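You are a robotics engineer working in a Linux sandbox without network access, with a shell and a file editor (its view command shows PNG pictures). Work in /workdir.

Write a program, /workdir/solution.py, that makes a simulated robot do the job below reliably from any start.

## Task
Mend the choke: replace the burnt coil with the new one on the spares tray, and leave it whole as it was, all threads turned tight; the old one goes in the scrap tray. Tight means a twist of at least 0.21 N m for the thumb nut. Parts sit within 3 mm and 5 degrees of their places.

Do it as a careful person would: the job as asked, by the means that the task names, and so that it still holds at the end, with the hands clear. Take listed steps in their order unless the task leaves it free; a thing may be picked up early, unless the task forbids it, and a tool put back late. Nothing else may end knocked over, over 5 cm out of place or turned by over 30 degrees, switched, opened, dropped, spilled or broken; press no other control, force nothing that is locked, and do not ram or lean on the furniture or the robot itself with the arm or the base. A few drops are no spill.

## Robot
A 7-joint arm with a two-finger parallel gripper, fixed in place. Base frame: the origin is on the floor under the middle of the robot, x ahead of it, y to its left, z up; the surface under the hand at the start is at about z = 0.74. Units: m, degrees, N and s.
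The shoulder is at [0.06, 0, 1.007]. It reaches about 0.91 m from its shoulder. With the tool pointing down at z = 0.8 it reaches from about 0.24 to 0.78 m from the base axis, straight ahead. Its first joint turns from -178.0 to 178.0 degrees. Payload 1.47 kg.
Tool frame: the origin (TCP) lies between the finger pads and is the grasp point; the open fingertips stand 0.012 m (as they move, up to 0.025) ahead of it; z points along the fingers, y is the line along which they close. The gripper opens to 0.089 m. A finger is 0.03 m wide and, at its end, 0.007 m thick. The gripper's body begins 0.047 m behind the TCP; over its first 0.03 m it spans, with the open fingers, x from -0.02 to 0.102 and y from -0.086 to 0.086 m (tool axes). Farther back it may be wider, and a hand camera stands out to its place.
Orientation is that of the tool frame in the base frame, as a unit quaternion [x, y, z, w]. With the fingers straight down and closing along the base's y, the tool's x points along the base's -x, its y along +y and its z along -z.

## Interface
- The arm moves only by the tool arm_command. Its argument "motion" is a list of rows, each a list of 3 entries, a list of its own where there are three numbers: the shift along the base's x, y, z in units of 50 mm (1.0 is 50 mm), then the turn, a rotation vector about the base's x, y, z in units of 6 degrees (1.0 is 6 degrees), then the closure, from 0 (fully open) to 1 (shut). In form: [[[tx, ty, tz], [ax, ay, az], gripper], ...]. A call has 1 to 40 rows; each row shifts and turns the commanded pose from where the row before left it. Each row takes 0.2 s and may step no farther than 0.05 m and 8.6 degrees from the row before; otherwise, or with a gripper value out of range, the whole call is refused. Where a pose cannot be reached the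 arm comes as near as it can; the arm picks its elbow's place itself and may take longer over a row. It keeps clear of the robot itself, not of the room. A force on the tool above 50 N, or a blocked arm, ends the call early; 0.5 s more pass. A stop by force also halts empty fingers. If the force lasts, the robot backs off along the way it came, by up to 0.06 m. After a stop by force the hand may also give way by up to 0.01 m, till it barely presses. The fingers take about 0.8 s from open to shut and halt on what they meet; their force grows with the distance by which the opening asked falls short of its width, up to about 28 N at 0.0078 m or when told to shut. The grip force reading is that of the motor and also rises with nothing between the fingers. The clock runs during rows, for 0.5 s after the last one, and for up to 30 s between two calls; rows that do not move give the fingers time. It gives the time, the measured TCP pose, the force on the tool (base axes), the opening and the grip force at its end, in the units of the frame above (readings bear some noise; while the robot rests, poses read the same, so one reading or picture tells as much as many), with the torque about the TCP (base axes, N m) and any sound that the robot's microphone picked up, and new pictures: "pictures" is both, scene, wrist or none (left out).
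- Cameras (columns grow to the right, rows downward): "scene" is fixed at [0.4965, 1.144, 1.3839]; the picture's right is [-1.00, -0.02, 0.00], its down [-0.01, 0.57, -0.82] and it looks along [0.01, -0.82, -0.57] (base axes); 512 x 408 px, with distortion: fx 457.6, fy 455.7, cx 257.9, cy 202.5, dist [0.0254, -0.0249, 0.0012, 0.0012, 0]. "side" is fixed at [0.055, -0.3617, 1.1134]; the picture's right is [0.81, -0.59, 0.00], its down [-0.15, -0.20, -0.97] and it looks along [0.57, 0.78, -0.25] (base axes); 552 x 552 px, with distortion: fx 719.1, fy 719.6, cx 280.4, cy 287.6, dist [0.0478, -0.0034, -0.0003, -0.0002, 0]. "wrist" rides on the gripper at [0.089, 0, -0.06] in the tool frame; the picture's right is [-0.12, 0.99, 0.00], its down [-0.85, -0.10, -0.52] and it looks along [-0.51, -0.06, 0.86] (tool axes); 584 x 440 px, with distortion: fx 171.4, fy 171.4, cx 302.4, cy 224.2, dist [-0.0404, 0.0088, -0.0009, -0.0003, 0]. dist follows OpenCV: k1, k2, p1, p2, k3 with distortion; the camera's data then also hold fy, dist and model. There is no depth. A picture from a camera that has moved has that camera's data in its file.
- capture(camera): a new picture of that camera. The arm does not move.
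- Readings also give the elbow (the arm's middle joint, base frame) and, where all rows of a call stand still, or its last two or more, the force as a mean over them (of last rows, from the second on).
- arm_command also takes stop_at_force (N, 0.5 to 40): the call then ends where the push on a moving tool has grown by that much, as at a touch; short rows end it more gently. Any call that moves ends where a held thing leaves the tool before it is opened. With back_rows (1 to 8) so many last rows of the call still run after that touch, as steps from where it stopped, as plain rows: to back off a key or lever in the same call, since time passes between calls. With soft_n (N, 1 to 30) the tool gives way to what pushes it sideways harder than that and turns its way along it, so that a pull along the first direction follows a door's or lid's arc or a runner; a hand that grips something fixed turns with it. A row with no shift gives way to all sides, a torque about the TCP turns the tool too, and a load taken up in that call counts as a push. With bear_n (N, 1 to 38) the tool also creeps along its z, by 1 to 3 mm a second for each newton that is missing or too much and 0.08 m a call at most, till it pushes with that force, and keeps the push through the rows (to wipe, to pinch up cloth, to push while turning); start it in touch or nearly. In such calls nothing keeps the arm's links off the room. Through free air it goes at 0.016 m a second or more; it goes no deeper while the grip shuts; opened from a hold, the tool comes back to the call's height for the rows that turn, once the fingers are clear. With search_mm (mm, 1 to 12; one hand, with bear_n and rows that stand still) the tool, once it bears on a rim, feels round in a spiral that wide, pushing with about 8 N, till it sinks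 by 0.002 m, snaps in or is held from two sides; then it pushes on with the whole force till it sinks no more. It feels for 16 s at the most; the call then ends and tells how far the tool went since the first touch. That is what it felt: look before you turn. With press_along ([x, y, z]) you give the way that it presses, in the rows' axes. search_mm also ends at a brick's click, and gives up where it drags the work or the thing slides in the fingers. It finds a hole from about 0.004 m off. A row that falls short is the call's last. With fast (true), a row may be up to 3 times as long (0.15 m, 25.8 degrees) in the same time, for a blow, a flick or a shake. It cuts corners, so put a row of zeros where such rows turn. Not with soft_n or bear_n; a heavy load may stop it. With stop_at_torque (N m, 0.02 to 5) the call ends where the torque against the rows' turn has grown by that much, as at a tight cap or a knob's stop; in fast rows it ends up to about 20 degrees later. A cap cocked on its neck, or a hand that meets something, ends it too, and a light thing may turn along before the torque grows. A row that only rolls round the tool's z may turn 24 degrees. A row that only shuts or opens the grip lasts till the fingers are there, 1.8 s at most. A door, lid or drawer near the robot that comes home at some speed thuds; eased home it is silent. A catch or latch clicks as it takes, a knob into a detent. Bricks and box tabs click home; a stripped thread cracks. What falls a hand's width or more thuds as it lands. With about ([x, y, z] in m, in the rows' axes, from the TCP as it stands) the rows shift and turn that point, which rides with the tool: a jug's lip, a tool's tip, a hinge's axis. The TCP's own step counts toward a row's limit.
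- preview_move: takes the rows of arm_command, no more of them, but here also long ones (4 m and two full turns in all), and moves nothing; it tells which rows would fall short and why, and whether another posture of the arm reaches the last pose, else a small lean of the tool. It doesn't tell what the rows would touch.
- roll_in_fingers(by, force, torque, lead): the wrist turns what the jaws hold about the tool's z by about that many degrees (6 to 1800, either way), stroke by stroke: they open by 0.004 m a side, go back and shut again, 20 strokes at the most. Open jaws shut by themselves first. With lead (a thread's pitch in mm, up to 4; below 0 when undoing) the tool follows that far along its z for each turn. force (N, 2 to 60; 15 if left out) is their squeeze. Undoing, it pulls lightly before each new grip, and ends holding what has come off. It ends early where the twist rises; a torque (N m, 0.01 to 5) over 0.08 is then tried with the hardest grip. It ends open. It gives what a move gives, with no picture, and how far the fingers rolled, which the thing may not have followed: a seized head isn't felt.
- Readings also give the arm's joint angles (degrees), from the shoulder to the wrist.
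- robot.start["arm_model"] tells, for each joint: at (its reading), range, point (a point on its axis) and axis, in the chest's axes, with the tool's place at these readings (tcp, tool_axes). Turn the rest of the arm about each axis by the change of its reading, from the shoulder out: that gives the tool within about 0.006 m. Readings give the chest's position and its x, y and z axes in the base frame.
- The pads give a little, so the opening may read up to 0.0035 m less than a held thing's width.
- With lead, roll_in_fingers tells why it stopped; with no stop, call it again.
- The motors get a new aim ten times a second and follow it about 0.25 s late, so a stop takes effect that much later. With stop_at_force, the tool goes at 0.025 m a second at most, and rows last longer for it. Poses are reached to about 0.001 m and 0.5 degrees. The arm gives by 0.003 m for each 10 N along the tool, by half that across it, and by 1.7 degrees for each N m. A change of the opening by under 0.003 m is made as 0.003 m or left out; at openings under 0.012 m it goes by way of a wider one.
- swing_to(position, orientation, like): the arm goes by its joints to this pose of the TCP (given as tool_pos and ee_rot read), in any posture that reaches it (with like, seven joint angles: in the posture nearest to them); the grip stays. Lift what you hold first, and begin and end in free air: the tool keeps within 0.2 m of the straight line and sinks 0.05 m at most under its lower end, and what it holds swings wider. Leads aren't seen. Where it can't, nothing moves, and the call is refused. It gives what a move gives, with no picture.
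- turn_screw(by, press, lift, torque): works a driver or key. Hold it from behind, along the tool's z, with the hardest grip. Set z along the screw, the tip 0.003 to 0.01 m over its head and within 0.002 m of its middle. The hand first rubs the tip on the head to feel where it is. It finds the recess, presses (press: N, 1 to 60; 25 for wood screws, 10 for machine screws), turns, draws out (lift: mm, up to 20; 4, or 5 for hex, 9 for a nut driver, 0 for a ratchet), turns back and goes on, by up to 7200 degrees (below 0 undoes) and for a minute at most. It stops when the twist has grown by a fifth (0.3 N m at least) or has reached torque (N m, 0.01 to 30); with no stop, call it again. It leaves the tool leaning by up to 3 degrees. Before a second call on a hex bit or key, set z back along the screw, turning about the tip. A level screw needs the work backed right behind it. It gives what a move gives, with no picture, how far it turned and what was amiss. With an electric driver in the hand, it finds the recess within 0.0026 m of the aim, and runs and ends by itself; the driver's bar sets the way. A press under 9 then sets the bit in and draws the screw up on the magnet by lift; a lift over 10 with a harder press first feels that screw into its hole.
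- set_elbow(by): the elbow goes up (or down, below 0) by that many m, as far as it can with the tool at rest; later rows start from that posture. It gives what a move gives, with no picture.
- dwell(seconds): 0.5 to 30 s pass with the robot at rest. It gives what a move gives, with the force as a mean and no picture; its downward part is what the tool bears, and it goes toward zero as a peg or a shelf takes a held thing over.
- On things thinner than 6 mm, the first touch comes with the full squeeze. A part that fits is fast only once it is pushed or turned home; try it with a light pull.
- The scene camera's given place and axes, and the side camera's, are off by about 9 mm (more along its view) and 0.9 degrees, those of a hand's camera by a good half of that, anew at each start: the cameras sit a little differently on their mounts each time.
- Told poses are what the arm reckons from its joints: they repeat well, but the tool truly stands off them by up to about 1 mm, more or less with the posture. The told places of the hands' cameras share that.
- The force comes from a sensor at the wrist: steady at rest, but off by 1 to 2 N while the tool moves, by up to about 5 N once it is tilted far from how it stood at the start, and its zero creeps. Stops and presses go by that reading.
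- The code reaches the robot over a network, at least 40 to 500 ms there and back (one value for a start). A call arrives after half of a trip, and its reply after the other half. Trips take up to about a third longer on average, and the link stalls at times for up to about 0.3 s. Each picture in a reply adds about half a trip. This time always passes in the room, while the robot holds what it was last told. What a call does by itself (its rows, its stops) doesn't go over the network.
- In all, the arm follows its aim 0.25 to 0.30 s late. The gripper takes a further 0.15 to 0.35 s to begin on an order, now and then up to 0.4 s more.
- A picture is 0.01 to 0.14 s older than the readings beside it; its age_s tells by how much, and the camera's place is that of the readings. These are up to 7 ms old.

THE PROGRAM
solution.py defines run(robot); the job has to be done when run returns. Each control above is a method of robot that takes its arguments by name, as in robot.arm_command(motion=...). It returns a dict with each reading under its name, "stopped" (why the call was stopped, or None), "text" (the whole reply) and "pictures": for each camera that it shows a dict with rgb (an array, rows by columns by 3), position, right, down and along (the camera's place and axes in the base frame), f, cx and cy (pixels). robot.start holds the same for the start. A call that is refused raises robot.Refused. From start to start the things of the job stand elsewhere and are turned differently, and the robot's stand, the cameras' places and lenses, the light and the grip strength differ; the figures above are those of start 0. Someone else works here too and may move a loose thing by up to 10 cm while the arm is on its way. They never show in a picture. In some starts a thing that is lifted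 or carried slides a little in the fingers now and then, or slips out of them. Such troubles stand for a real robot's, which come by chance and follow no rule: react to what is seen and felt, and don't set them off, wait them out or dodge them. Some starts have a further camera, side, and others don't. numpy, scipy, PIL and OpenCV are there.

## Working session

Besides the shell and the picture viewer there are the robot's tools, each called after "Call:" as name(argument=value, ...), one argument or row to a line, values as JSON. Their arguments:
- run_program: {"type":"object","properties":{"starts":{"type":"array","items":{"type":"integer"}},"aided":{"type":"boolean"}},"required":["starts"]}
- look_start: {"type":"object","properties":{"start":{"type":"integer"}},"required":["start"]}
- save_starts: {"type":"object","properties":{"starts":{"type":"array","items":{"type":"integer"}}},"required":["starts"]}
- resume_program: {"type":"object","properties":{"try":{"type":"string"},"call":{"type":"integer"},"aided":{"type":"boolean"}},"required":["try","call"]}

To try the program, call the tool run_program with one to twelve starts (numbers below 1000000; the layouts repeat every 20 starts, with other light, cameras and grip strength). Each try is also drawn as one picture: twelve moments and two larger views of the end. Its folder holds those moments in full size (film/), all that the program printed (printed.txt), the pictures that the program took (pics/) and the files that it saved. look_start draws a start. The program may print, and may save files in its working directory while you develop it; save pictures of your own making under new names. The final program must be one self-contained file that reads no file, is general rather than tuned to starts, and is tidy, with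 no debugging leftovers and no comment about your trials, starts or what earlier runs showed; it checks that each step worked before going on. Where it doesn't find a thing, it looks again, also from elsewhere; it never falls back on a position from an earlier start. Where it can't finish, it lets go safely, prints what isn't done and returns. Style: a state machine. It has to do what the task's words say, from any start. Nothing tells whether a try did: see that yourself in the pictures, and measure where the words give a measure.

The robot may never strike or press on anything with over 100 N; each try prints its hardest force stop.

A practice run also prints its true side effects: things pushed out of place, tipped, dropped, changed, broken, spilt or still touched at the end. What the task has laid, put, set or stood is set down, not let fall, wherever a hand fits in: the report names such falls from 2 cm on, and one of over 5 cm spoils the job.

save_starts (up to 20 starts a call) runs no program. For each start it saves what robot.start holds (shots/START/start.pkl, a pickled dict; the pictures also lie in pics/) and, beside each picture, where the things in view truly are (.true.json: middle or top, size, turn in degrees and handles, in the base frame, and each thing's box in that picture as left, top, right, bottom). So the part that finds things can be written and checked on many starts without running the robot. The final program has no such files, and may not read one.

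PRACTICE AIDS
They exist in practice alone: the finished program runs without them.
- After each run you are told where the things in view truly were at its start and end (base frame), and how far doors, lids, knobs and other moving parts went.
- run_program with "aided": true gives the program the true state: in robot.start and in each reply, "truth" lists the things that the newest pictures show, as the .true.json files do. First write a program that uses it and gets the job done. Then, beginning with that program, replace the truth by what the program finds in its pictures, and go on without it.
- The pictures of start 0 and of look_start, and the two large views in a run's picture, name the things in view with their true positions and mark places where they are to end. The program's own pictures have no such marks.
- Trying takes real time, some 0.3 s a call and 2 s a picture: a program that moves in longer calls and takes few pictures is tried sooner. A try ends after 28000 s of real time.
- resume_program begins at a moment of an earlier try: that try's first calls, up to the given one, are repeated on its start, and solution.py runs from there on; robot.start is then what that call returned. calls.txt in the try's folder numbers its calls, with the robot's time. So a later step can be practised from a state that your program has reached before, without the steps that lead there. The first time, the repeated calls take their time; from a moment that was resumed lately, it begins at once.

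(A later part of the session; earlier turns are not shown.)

View /workdir/runs/034_start2022/film.png

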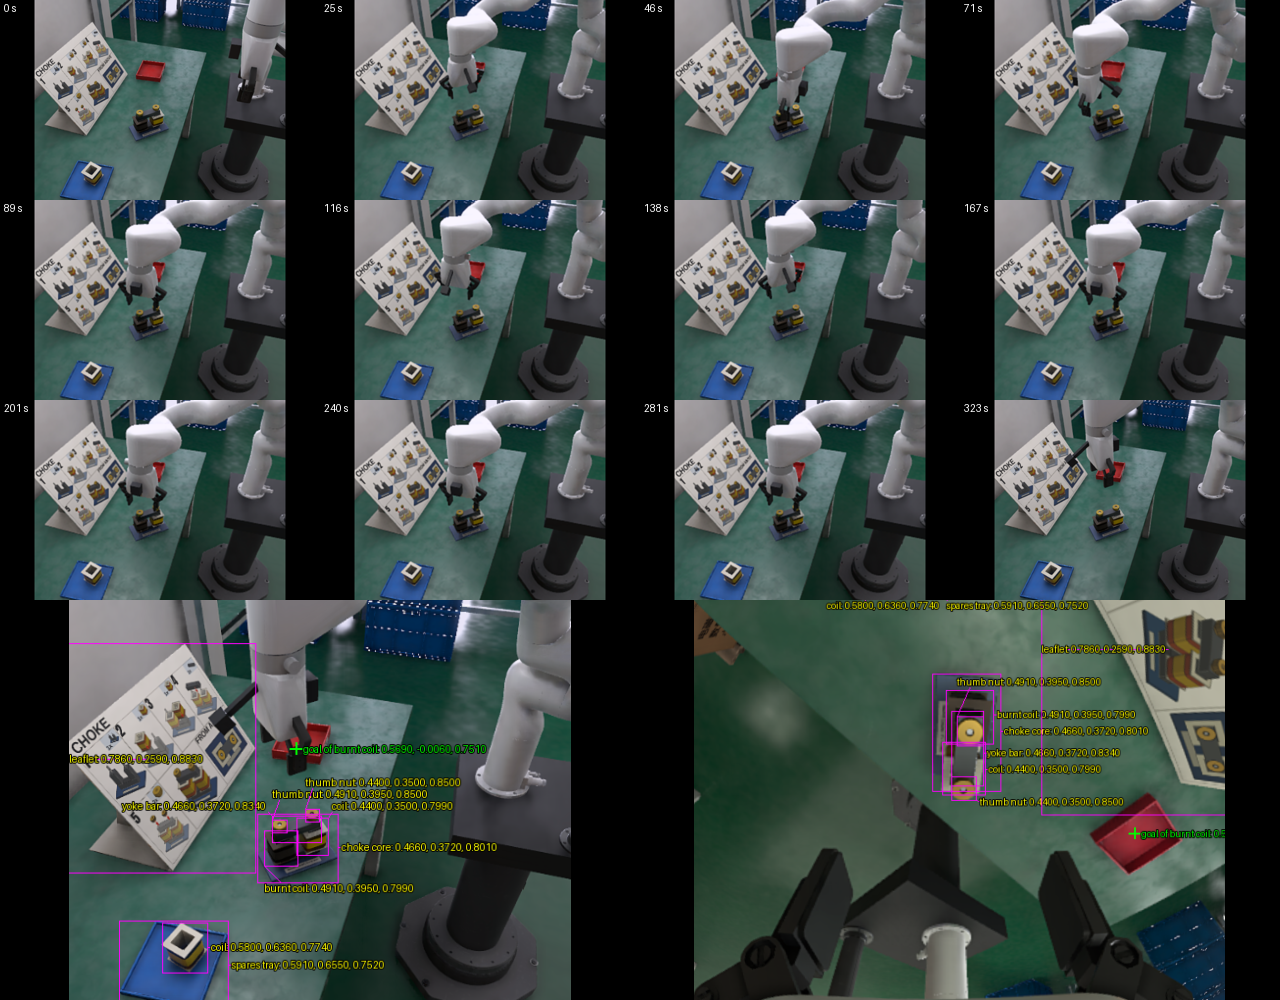

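```bash
cd /workdir && ls src dev && ls runs/034_start2022 && ls runs/034_start2022/pics | head -40 && head -30 runs/034_start2022/calls.txt | cut -c1-160 && cat dev/mk.sh
```

```text
dev:
bang.sh
base.py
cal12.pkl
drops.py
ds.pkl
ds.py
e1.py
e2.py
e3.py
e4.py
e5.py
e6.py
e7.py
e8.py
ed.py
ev.py
exercise.py
g1.py
inject.py
ins.py
log.py
mk.sh
moved.py
nuts.py
post.py
post2.py
posture.py
pr.sh
quiet.py
sig.py
slide.py
src_run014
src_run017
src_run020
src_run023
src_run032
t1.py
t11.py
t12.py
t13.py
t14.py
t15.py
t16.py
t17.py
t18.py
t19.py
t2.py
t20.py
t21.py
t22.py
t23.py
t24.py
t3.py
t4.py
t5.py
t6.py
t7.py
t8.py
t9.pkl
t9.py
t9b.py
tr.sh
truth.py
tw.py
vis.py

src:
10_model.py
20_vision.py
30_arm.py
40_bench.py
50_skills.py
60_job.py
calls.txt
film
film.png
pics
printed.txt
solution.py
000_scene.json
000_scene.png
000_side.json
000_side.png
000_wrist.json
000_wrist.png
003_wrist.json
003_wrist.png
005_wrist.json
005_wrist.png
008_wrist.json
008_wrist.png
012_wrist.json
012_wrist.png
014_wrist.json
014_wrist.png
017_wrist.json
017_wrist.png
019_wrist.json
019_wrist.png
022_wrist.json
022_wrist.png
025_wrist.json
025_wrist.png
027_wrist.json
027_wrist.png
034_wrist.json
034_wrist.png
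036_wrist.json
036_wrist.png
039_wrist.json
039_wrist.png
041_wrist.json
041_wrist.png
044_wrist.json
044_wrist.png
047_wrist.json
047_wrist.png
049_wrist.json
049_wrist.png
1 10.2 s arm_command
2 10.5 s capture
3 13.9 s arm_command
4 14.3 s capture
5 17.0 s arm_command
6 17.3 s capture
7 20.8 s arm_command
8 25.3 s arm_command
9 25.6 s capture
10 29.4 s arm_command
11 29.6 s capture
12 33.7 s arm_command
13 34.0 s capture
14 38.2 s arm_command
15 38.5 s capture
16 40.5 s arm_command
17 40.8 s capture
18 45.7 s arm_command
19 46.0 s capture
20 50.5 s arm_command
21 50.9 s capture
22 52.3 s arm_command
23 53.6 s arm_command
24 54.8 s arm_command
25 63.6 s arm_command
26 63.9 s capture
27 66.6 s arm_command
28 66.9 s capture
29 71.0 s arm_command
30 71.2 s capture
#!/bin/sh
# mk.sh dev|final
cd /workdir
if [ "$1" = final ]; then cat src/*.py > solution.py; else cat src/*.py dev/log.py $2 > solution.py; fi
python3 -c "import ast;ast.parse(open('solution.py').read())" && python3 -c "exec(open('solution.py').read())" && wc -l solution.py
```

```bash
cd /workdir && sed -n 1,560p solution.py
```

```text
"""Mend the choke: swap its burnt coil for the spare one.

Things are found by their colours and then measured by fitting their edges to
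the hand camera's pictures. A state machine takes the choke apart and builds
it up again, and checks every step by sight and by feel.
"""
from contextlib import suppress
from dataclasses import dataclass, field, replace
from enum import Enum, auto
from itertools import product

import cv2
import numpy as np
from scipy import ndimage
from scipy.spatial.transform import Rotation

MM = 0.001
UP = np.array([0.0, 0.0, 1.0])

# The choke's proportions in mm; its true size is measured as one scale factor.
LEGS = GOOD_LEG, BURNT_LEG = -35.0, 35.0
PLATE_TOP, COIL_SEAT, YOKE_SEAT, NUT_SEAT, STUD_TOP = 8.0, 30.0, 82.0, 100.0, 112.0
TRAY_FLOOR = 4.0
ROUGH_BENCH_HEIGHT = 0.74


# ---------------------------------------------------------------- geometry

def turn(rotvec):
    """Rotation matrix of a rotation vector in degrees."""
    return cv2.Rodrigues(np.radians(np.asarray(rotvec, float)))[0]


def turn_z(angle):
    return turn(UP * angle)


def rotvec_of(matrix):
    return Rotation.from_matrix(matrix).as_rotvec(degrees=True)


def wrap(angle, period=360.0):
    return (angle + period / 2) % period - period / 2


def length(vector):
    return np.linalg.norm(vector, axis=-1)


def bearing(vector):
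    return np.degrees(np.arctan2(vector[1], vector[0]))


def at_height(point, z):
    return np.array([point[0], point[1], z])


def ramp(value, low, high):
    return np.clip((value - low) / (high - low), 0.0, 1.0)


def square_grid(middle, radius, step):
    """Level grid of points round the middle, indexed by x and then y."""
    ticks = np.arange(-radius, radius + step / 2, step)
    return middle + np.stack(np.meshgrid(ticks, ticks, [0.0], indexing="ij"), axis=-1)[:, :, 0]


def segment(start, end, step=3.0):
    """Samples of a straight edge; a row is a point and its tangent."""
    start, end = np.array(start, float), np.array(end, float)
    span = length(end - start)
    tangent = (end - start) / span
    along = np.linspace(2.0, span - 2.0, max(2, int(span / step)))
    return np.hstack([start + along[:, None] * tangent, np.tile(tangent, (len(along), 1))])


def corners(half_x, half_y, z, x=0.0):
    return [(x + a * half_x, b * half_y, z) for a, b in ((1, 1), (-1, 1), (-1, -1), (1, -1))]


def rectangle(half_x, half_y, z, x=0.0, step=3.0):
    points = corners(half_x, half_y, z, x)
    return np.vstack([segment(points[i - 1], points[i], step) for i in range(4)])


def uprights(half_x, half_y, low, high, x=0.0):
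    ends = zip(corners(half_x, half_y, low, x), corners(half_x, half_y, high, x))
    return np.vstack([segment(a, b) for a, b in ends])


def circle(radius, z, x=0.0, count=24):
    angle = np.linspace(0, 2 * np.pi, count, endpoint=False)
    cos, sin, zero = np.cos(angle), np.sin(angle), np.zeros(count)
    return np.column_stack([x + radius * cos, radius * sin, z + zero, -sin, cos, zero])


def box(half_x, half_y, low, high, x=0.0, y=0.0):
    """A solid as a row: its middle, its half sizes and whether it is round."""
    return [x, y, (low + high) / 2, half_x, half_y, (high - low) / 2, False]


def cylinder(radius, low, high, x=0.0):
    return box(radius, radius, low, high, x)[:6] + [True]


# ---------------------------------------------------------------- models

class Shape:
    """A thing's model, in mm from the middle of its foot.

    edges are fitted exactly, loose_edges belong to parts with some play.
    patches are (colour, samples) pairs; the first one leads the search.
    symmetry is the least turn after which it looks the same, 0 if it is round.
    """

    def __init__(self, solids, edges=(), patches=(), symmetry=360.0, loose_edges=()):
        self.solids = np.vstack(solids).astype(float)
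        self.edges = np.vstack([np.zeros((0, 6)), *edges])
        self.loose_edges = np.vstack([np.zeros((0, 6)), *loose_edges])
        self.patches = list(patches)
        self.symmetry = symmetry

    @property
    def outline(self):
        """The corners of all its solids' boxes."""
        signs = np.array(list(product((-1, 1), repeat=3)))[:, None]
        return (self.solids[:, :3] + signs * self.solids[:, 3:6]).reshape(-1, 3)

    def shifted(self, x, z):
        by = np.array([x, 0, z, 0, 0, 0, 0])
        return Shape(self.solids + by, self.edges + by[:6],
                     [(colour, samples + by[:6]) for colour, samples in self.patches])

    def hides(self, points, eye):
        """Which of the points the shape hides from the eye."""
        half = self.solids[:, 3:6] - 0.3
        offset = points[:, None] - self.solids[:, :3]
        ray = (eye - points + 1e-9)[:, None]
        middle, reach = -offset / ray, half / np.abs(ray)
        enter, leave = (middle - reach).max(axis=2), (middle + reach).min(axis=2)
        offset, ray = offset[..., :2], ray[..., :2]
        nearest = -(offset * ray).sum(axis=2) / length(ray) ** 2
        miss = length(offset + nearest[..., None] * ray)
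        chord = np.sqrt(np.maximum(half[:, 0] ** 2 - miss ** 2, 0)) / length(ray)
        chord = np.where(self.solids[:, 6] > 0, chord, np.inf)
        enter, leave = np.maximum(enter, nearest - chord), np.minimum(leave, nearest + chord)
        return np.any(np.maximum(enter, 0) < np.minimum(leave, 1), axis=1)

    def distance(self, points):
        """Signed distance of the points from the nearest of the solids' boxes."""
        outside = np.abs(points[..., None, :] - self.solids[:, :3]) - self.solids[:, 3:6]
        return (length(np.maximum(outside, 0)) + np.minimum(outside.max(axis=-1), 0)).min(axis=-1)


class Posture(Shape):
    """A part's shape as it stands after a turn by a multiple of 90 degrees.

    The fingers take it along y, with their tips grip mm over its foot.
    righting is the tilt and the lean that tip it a quarter turn nearer to upright.
    """

    def __init__(self, part, rotvec, symmetry, grip, patches, righting=(0, 0)):
        self.part, self.axes = part, np.round(turn(rotvec))
        middles = part.solids[:, :3] @ self.axes.T
        halves = part.solids[:, 3:6] @ np.abs(self.axes.T)
        points, tangents = part.edges[:, :3] @ self.axes.T, part.edges[:, 3:] @ self.axes.T
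        self.foot = at_height(middles[0], (middles - halves)[:, 2].min())
        super().__init__([np.column_stack([middles - self.foot, halves, part.solids[:, 6]])],
                         [np.hstack([points - self.foot, tangents])], patches, symmetry)
        self.width = 2 * halves[np.abs(self.solids[:, 0]) < 1, 1].max()
        self.grip, self.righting = grip, righting

    def hides(self, points, eye):
        """The mouths of its bores count as hidden when they are seen nearly edge-on."""
        points, eye = (points + self.foot) @ self.axes, (eye + self.foot) @ self.axes
        middle, half = np.split(self.part.solids[0, :6], 2)
        at_bore = np.all(np.abs(points - middle) < half + (-6, -6, 6), axis=1)
        edge_on = np.abs(eye - points)[:, 2] < 0.35 * length(eye - points)
        return self.part.hides(points, eye) | (at_bore & edge_on)


def level_patch(colour, *samples):
    """A colour that is expected at the samples; a row becomes a point and its normal."""
    points = np.vstack(samples)[:, :3]
    return colour, np.hstack([points, np.tile(UP, (len(points), 1))])


def upright_patch(colour, *samples):
    points, tangents = np.hsplit(np.vstack(samples), 2)
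    return colour, np.hstack([points, np.cross(tangents, UP)])


def coil_postures(flange, tape, wire):
    """A coil of these colours, upright and on its side."""
    solids = [box(23, 23, 2, 46), box(25, 25, 0, 2), box(25, 25, 46, 48)]
    ends = ([rectangle(25, 25, z) for z in (0, 48)]
            + [rectangle(14.8, 14.8, z, step=2) for z in (0, 48)])
    upright = Posture(
        Shape(solids, ends + [rectangle(25, 25, z) for z in (2, 46)]),
        rotvec=(0, 0, 0), symmetry=90, grip=30,
        patches=[level_patch(flange, rectangle(20, 20, 48, step=9)),
                 upright_patch(tape, *(rectangle(23.5, 23.5, z, step=11) for z in (19, 29))),
                 level_patch("not " + flange, rectangle(8, 8, 48, step=6)),
                 level_patch("border", rectangle(25, 25, 48, step=9)),
                 level_patch("border", rectangle(15, 15, 48, step=6))])
    on_side = Posture(
        Shape(solids, ends + [rectangle(23.5, 23.5, z) for z in (13, 35)]),
        rotvec=(0, 90, 0), symmetry=180, grip=15, righting=(77, 0),
        patches=[level_patch(tape, rectangle(7, 18, 48.5, step=6)),
                 *(level_patch(wire, rectangle(2, 18, 48.5, x, step=6)) for x in (-16, 16)),
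                 level_patch("border", rectangle(24, 25, 50, step=9))])
    return upright, on_side


def nut_postures():
    """A thumb nut upright, on its rim and upside down."""
    nut = Shape([cylinder(14, 5, 15), cylinder(9, 0, 5)],
                [circle(13.5, z, count=48) for z in (5, 15)]
                + [circle(4.2, 15), circle(4.8, 0), circle(8.7, 0)])
    bore = level_patch("hole", circle(1.5, 15, count=5))
    halo = level_patch("not brass", circle(19, 10))
    upright = Posture(
        nut, rotvec=(0, 0, 0), symmetry=0, grip=4,
        patches=[level_patch("brass", circle(9.5, 15, count=10)), bore, halo])
    on_rim = Posture(
        nut, rotvec=(0, 90, 0), symmetry=360, grip=6, righting=(77, 0),
        patches=[level_patch("brass", rectangle(3, 3, 28), rectangle(3, 9, 24.5)),
                 level_patch("brass", rectangle(1, 5, 23, -8)),
                 level_patch("not brass", rectangle(11, 18, 14, -2.5)),
                 level_patch("not brass", corners(1.5, 13, 14, -10))])
    upside_down = Posture(
        nut, rotvec=(0, 180, 0), symmetry=0, grip=2, righting=(77, 0),
        patches=[level_patch("brass", circle(11, 10, count=10)), bore, halo])
    return upright, on_rim, upside_down


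def yoke_postures():
    """The yoke flat and on its side."""
    yoke = Shape([box(48, 13, 0, 18)],
                 [rectangle(48, 13, z) for z in (0, 18)] + [uprights(48, 13, 0, 18)]
                 + [circle(5, z, x, 36) for z in (0, 18) for x in LEGS])
    flat = Posture(
        yoke, rotvec=(0, 0, 0), symmetry=180, grip=3,
        patches=[*(level_patch("hole", circle(2, 18, x, 5)) for x in LEGS),
                 level_patch("steel", rectangle(20, 7, 18, step=8))])
    on_side = Posture(
        yoke, rotvec=(90, 0, 0), symmetry=180, grip=17, righting=(0, 46),
        patches=[level_patch("steel", rectangle(42, 3, 26, step=8)),
                 *(level_patch("border", segment((-48, y, 26), (48, y, 26), 10)) for y in (-9, 9)),
                 *(level_patch("border", segment((x, -6, 26), (x, 6, 26), 4)) for x in (-48, 48))])
    return flat, on_side


def tray_shape(colour, half, height):
    """A square tray with a low rim."""
    rim, inside, outside = half - 2, half - 10, half + 12
    return Shape(
        solids=[box(half, half, 0, TRAY_FLOOR),
                *(box(2, half, 0, height, x=x) for x in (-rim, rim)),
                *(box(half, 2, 0, height, y=y) for y in (-rim, rim))],
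        patches=[level_patch(colour, rectangle(inside, inside, height, step=12)),
                 level_patch("not " + colour, rectangle(outside, outside, height / 2, step=12))],
        symmetry=90.0)


def leaflet_shape():
    """A card that leans back from the middle of its front edge."""
    def strip(colour, left, right):
        return level_patch(colour, segment((left, 6, 8), (right, 6, 8), step=10))

    return Shape(
        solids=[box(215, 97 * (1 - share), 0, 270 * share, y=100 + 97 * share)
                for share in np.linspace(0.05, 0.95, 10)],
        patches=[strip("white", -30, 30), strip("white", -190, 190),
                 strip("white", -210, -150), strip("not white", -280, -220),
                 strip("white", 150, 210), strip("not white", 220, 280),
                 level_patch("bench", segment((-190, -15, 0), (190, -15, 0), step=30))])


def choke_shape(mounted):
    """The core with the given (shape, x, z) parts on it; the burnt coil's leg is at +x."""
    parts = [(shape in NUT, shape.shifted(x, z))
             for shape, x, z in sorted(mounted, key=lambda item: (-item[2], item[1]))]
    patches = [patch for _, part in parts for patch in part.patches
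               if not patch[0].startswith(("hole", "border", "not"))]
    return Shape(
        solids=[CORE.solids] + [part.solids for _, part in parts],
        edges=[CORE.edges] + [part.edges for firm, part in parts if firm],
        loose_edges=[part.edges for firm, part in parts if not firm],
        patches=patches + CORE.patches)


NUT, YOKE = nut_postures(), yoke_postures()
GOOD_COIL = coil_postures("white", "yellow", "copper")
BURNT_COIL = coil_postures("ashen", "dull", "sooty")
SCRAP_TRAY, SPARES_TRAY = tray_shape("red", 68, 28), tray_shape("deep blue", 64, 10)
LEAFLET = leaflet_shape()

CORE = Shape(
    solids=[box(75, 42, 0, PLATE_TOP), box(48, 13, PLATE_TOP, COIL_SEAT)]
    + [box(13, 13, COIL_SEAT, YOKE_SEAT, x) for x in LEGS]
    + [cylinder(4, YOKE_SEAT, STUD_TOP, x) for x in LEGS],
    edges=[rectangle(75, 42, PLATE_TOP, step=5)]
    + [rectangle(13, 13, YOKE_SEAT, x) for x in LEGS]
    + [uprights(13, 13, COIL_SEAT, YOKE_SEAT, x) for x in LEGS]
    + [circle(3.4, STUD_TOP, x, 36) for x in LEGS],
    patches=[level_patch("blue", rectangle(70, 37, PLATE_TOP, step=14)),
             level_patch("bench", rectangle(92, 58, 0, step=25))])


@dataclass(frozen=True)
class Body:
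    """A shape at a place in the base frame; score tells how well a picture bore that out."""
    shape: Shape
    position: np.ndarray
    axes: np.ndarray = field(default_factory=lambda: np.eye(3))
    scale: float = 1.0
    score: float = 0.0

    @property
    def yaw(self):
        return bearing(self.axes[:, 0])

    @property
    def outline(self):
        return self.to_world(self.shape.outline)

    def to_world(self, points):
        return self.position + np.asarray(points) @ self.axes.T * (self.scale * MM)

    def to_local(self, points):
        return (points - self.position) @ self.axes / (self.scale * MM)

    def changed(self, by):
        """Shifted (mm), turned (degrees) and grown (per cent) by seven numbers."""
        return Body(self.shape, self.position + by[:3] * MM, turn(by[3:6]) @ self.axes,
                    self.scale * (1 + by[6] / 100))

    def hides(self, points, eye):
        return self.shape.hides(self.to_local(points), self.to_local(eye))

    def distance(self, points):
        return self.shape.distance(self.to_local(points)) * self.scale * MM


def tip_ahead(opening):
    """How far the fingertips stand ahead of the TCP; the fingers swing on links."""
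    return np.sqrt(0.055 ** 2 - (opening / 2 - 0.009) ** 2) - 0.030


def hand_body(position, axes, opening):
    """What of the hand can stand in its own camera's view."""
    half, tip = opening / 2 / MM, tip_ahead(opening) / MM
    solids = [box(30, 50, -150, -44)]
    for side in (-1, 1):
        solids += [box(17, 5.5, tip - 48, tip + 2, y=side * (half + 3.5)),
                   box(12, 8, tip - 60, tip - 8, y=side * (half + 8)),
                   box(20, 26, -90, tip - 44, y=side * (half + 22))]
    return Body(Shape(solids), position, axes)


# ---------------------------------------------------------------- vision

def white_of(picture):
    """The colour in which this camera shows white things."""
    pixels = np.asarray(picture["rgb"], np.float32).reshape(-1, 3)
    pixels = pixels[pixels.max(axis=1) < 250]
    darkest = pixels.min(axis=1)
    return np.median(pixels[darkest >= np.percentile(darkest, 98)], axis=0)


class View:
    """A picture with its camera.

    mount corrects the camera's told place: a shift (mm) and a turn (degrees)
    in its own axes. blockers are bodies that may hide what is looked for.
    """

    def __init__(self, picture, white, mount=np.zeros(6), blockers=()):
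        self.rgb = cv2.GaussianBlur(np.asarray(picture["rgb"], np.float32) / white, (0, 0), 0.7)
        self.colours = colour_maps(self.rgb)
        self.told_eye = np.asarray(picture["position"], float)
        self.told_axes = np.column_stack([picture[key] for key in ("right", "down", "along")])
        self.focus = np.array([picture["f"], picture.get("fy", picture["f"])])
        self.centre = np.array([picture["cx"], picture["cy"]])
        self.distortion = picture.get("dist", np.zeros(5))
        self.mount = mount
        self.blockers = list(blockers)

    @property
    def eye(self):
        return self.told_eye + self.told_axes @ self.mount[:3] * MM

    def project(self, points, mount=None):
        """Pixels of the points; far outside the picture if they are out of the lens's field."""
        mount = self.mount if mount is None else mount
        seen = ((points - self.told_eye) @ self.told_axes - mount[:3] * MM) @ turn(mount[3:])
        depth = np.maximum(seen[..., 2], 1e-4)
        x, y = seen[..., 0] / depth, seen[..., 1] / depth
        k1, k2, p1, p2, k3 = self.distortion
        r2 = x * x + y * y
        radial = 1 + r2 * (k1 + r2 * (k2 + r2 * k3))
        bent = np.stack([x * radial + 2 * p1 * x * y + p2 * (r2 + 2 * x * x),
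                         y * radial + 2 * p2 * x * y + p1 * (r2 + 2 * y * y)], axis=-1)
        return np.where((r2 < 4.0)[..., None], bent * self.focus + self.centre, -1000.0)

    def contains(self, pixels):
        rows, columns = self.rgb.shape[:2]
        return np.all((pixels > 2) & (pixels < (columns - 3, rows - 3)), axis=-1)

    def is_free(self, feet):
        """Whether a part could stand at these places without being well inside a blocker."""
        room = [body.distance(feet + 0.01 * UP) for body in self.blockers]
        return np.min(room + [np.ones(feet.shape[:-1])], axis=0) > -0.0035

    def unhidden(self, points, *bodies):
        """Which of the points are hidden neither by the bodies nor by a blocker."""
        hidden = np.zeros(len(points), bool)
        for body in (*bodies, *self.blockers):
            hidden |= body.hides(points, self.eye)
        return ~hidden

    def sees(self, points, *bodies):
        return self.contains(self.project(points)) & self.unhidden(points, *bodies)


def sample(image, pixels):
    """The image's values at a two-dimensional array of pixels."""
    return cv2.remap(image, pixels.astype(np.float32), None, cv2.INTER_LINEAR,
                     borderMode=cv2.BORDER_REPLICATE)


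def colour_maps(rgb):
    """How much each pixel looks like each of the job's materials, from 0 to 1."""
    red, green, blue = np.moveaxis(rgb, 2, 0)
    brightest, darkest = rgb.max(axis=2) + 0.04, rgb.min(axis=2)
    coolness = (np.maximum(green, blue) - red) / brightest
    warmth = (np.minimum(red, green) - blue) / brightest
    yellow = (ramp(warmth, 0.15, 0.3)
              * ramp(red / (green + 0.01), 0.8, 0.95) * ramp(green / (red + 0.01), 0.62, 0.75))
    is_red = ramp((red - np.maximum(green, blue)) / brightest, 0.33, 0.48)
    grey = (1 - ramp(coolness, 0.14, 0.3)) * (1 - yellow) * (1 - is_red)
    white = grey * ramp(darkest, 0.35, 0.62) * ramp(darkest / brightest, 0.6, 0.75)
    around = cv2.morphologyEx(brightest, cv2.MORPH_CLOSE, np.ones((31, 31), np.uint8))
    slope = length(np.dstack(np.gradient(np.sqrt(rgb + 0.05), axis=(0, 1))))
    maps = {
        "yellow": yellow,
        "brass": np.maximum(yellow, 0.9 * ramp(darkest + 1.5 * warmth, 0.87, 1.05)),
        "red": is_red,
        "copper": ramp((red - green) / brightest, 0.08, 0.2) * (1 - yellow),
        "white": white,
        "dull": grey * (1 - ramp(darkest, 0.4, 0.7)),
        "sooty": grey * (1 - ramp(darkest, 0.25, 0.45)),
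        "ashen": grey * ramp(brightest, 0.22, 0.34) * (1 - ramp(darkest, 0.55, 0.85)),
        "steel": grey * (1 - ramp(slope, 0.008, 0.02)) * (1 - ramp(darkest, 0.75, 0.95)),
        "border": cv2.blur(cv2.dilate(ramp(slope, 0.006, 0.02), None), (3, 3)),
        "hole": ramp(1 - brightest / around, 0.2, 0.5),
        "bench": ramp(coolness, 0.02, 0.14),
        "blue": ramp(coolness, 0.03, 0.15) * ramp((blue - green) / brightest, 0.0, 0.15),
        "deep blue": ramp(coolness, 0.4, 0.55) * ramp((blue - green) / brightest, 0.2, 0.33),
    }
    return {**maps, **{"not " + colour: 1 - share for colour, share in maps.items()}}


def colour_match(view, body, changes=np.zeros((1, 7))):
    """How well the picture's colours agree with the body, for each small change of it."""
    colours, samples = zip(*body.shape.patches)
    patch = np.repeat(np.arange(len(samples)), [len(s) for s in samples])
    points, normals = np.hsplit(np.vstack(samples), 2)
    points, normals = body.to_world(points), normals @ body.axes.T
    facing = ((view.eye - points) * normals).sum(axis=1) > 0.33 * length(view.eye - points)
    visible = facing & view.unhidden(points, body)
    arms, by = points[visible] - body.position, changes[:, None]
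    arms = (arms + np.cross(np.radians(by[..., 3:6]), arms)) * (1 + by[..., 6:] / 100)
    pixels = view.project(body.position + by[..., :3] * MM + arms)
    agreement = np.full((len(colours), len(changes)), 0.5)
    for index, colour in enumerate(colours):
        own = pixels[:, patch[visible] == index]
        if own.shape[1] >= 3:
            values = sample(view.colours[colour], own)
            agreement[index] = np.where(view.contains(own), values, 0.4).mean(axis=1)
    return np.exp(np.log(0.05 + 0.95 * agreement).mean(axis=0))


def search(view, body, radius, step, yaw_range=180.0):
    """The body at those places of its own height where the picture's colours match it."""
    colour, samples = body.shape.patches[0]
    anchor = samples[:, :3].mean(axis=0)
    grid = square_grid(at_height(body.position, body.to_world(anchor)[2]), radius + 0.04, step)
    pixels = view.project(grid)
    seen = sample(view.colours[colour], pixels) * view.contains(pixels)
    spread = 1 + 2 * round(length(samples[:, :3] - anchor).max() * MM / step)
    spots = grid[ndimage.uniform_filter(seen, spread) > 0.25]
    spots = spots[view.is_free(spots - anchor[2] * body.scale * MM * UP)]
    cell_size = 0.3 * (view.eye[2] - body.position[2])
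    cells = np.unique(np.round(spots / cell_size), axis=0, return_inverse=True)[1].ravel()
    yaw_range = min(yaw_range, body.shape.symmetry / 2)
    found = []
    for cell in np.unique(cells):
        middle = spots[cells == cell].mean(axis=0)
        shifts = np.pad((spots[cells == cell] - middle) / MM, ((0, 0), (0, 4)))
        for yaw in np.linspace(-yaw_range, yaw_range, 1 + 2 * round(yaw_range / 10)):
            trial = replace(body, axes=turn_z(yaw) @ body.axes)
            trial = replace(trial, position=trial.position + middle - trial.to_world(anchor))
            scores = colour_match(view, trial, shifts)
            found.append(replace(trial.changed(shifts[scores.argmax()]), score=scores.max()))
    return best_apart([trial for trial in found
                       if trial.score > 0.35 and length(trial.position - body.position) < radius])


def best_of(found):
    """The body with the best score, or None if there is none."""
    return max(filter(None, found), key=lambda body: body.score, default=None)


def best_apart(found, gap=0.02, count=8):
    """The best of the bodies that differ by the gap, or much in their yaws."""
    def differ(one, other):
        turned = wrap(one.yaw - other.yaw, one.shape.symmetry or 1)
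        return length(one.position - other.position) > gap or abs(turned) > 25

    kept = []
    for body in sorted(found, key=lambda body: -body.score):
        if len(kept) < count and all(differ(body, other) for other in kept):
            kept.append(body)
    return kept


def refine(views, body, freedom):
    """Moves the body to where its colours match best."""
    draws = np.random.default_rng(0).normal(size=(200, 7)) * freedom
    for share in (0.6, 0.4, 0.3, 0.2):
        scores = sum(colour_match(view, body, share * draws) for view in views)
        body = body.changed(share * draws[np.argsort(-scores)[:8]].mean(axis=0))
    return body


def spot(views, body, radius, step=0.007):
    """The body at its likeliest place in pictures taken from afar, or None."""
    found = []
    for view in views:
        for trial in search(view, body, radius, step):
            trial = refine(views, trial, (2 * step / MM, 2 * step / MM, 0, 0, 0, 6, 3))
            scores = [colour_match(other, trial)[0] for other in views]
            if max(scores) > 0.6:
                found.append(replace(trial, score=np.mean(scores)))
    return best_of(found)


@dataclass
class Matches:
    """Edge samples of a body, each with the picture's edge that was found beside it."""
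    view: View
    points: np.ndarray
    pixels: np.ndarray
    normals: np.ndarray
    contrasts: np.ndarray
    weights: np.ndarray

    def misses(self, body, mount=None):
```

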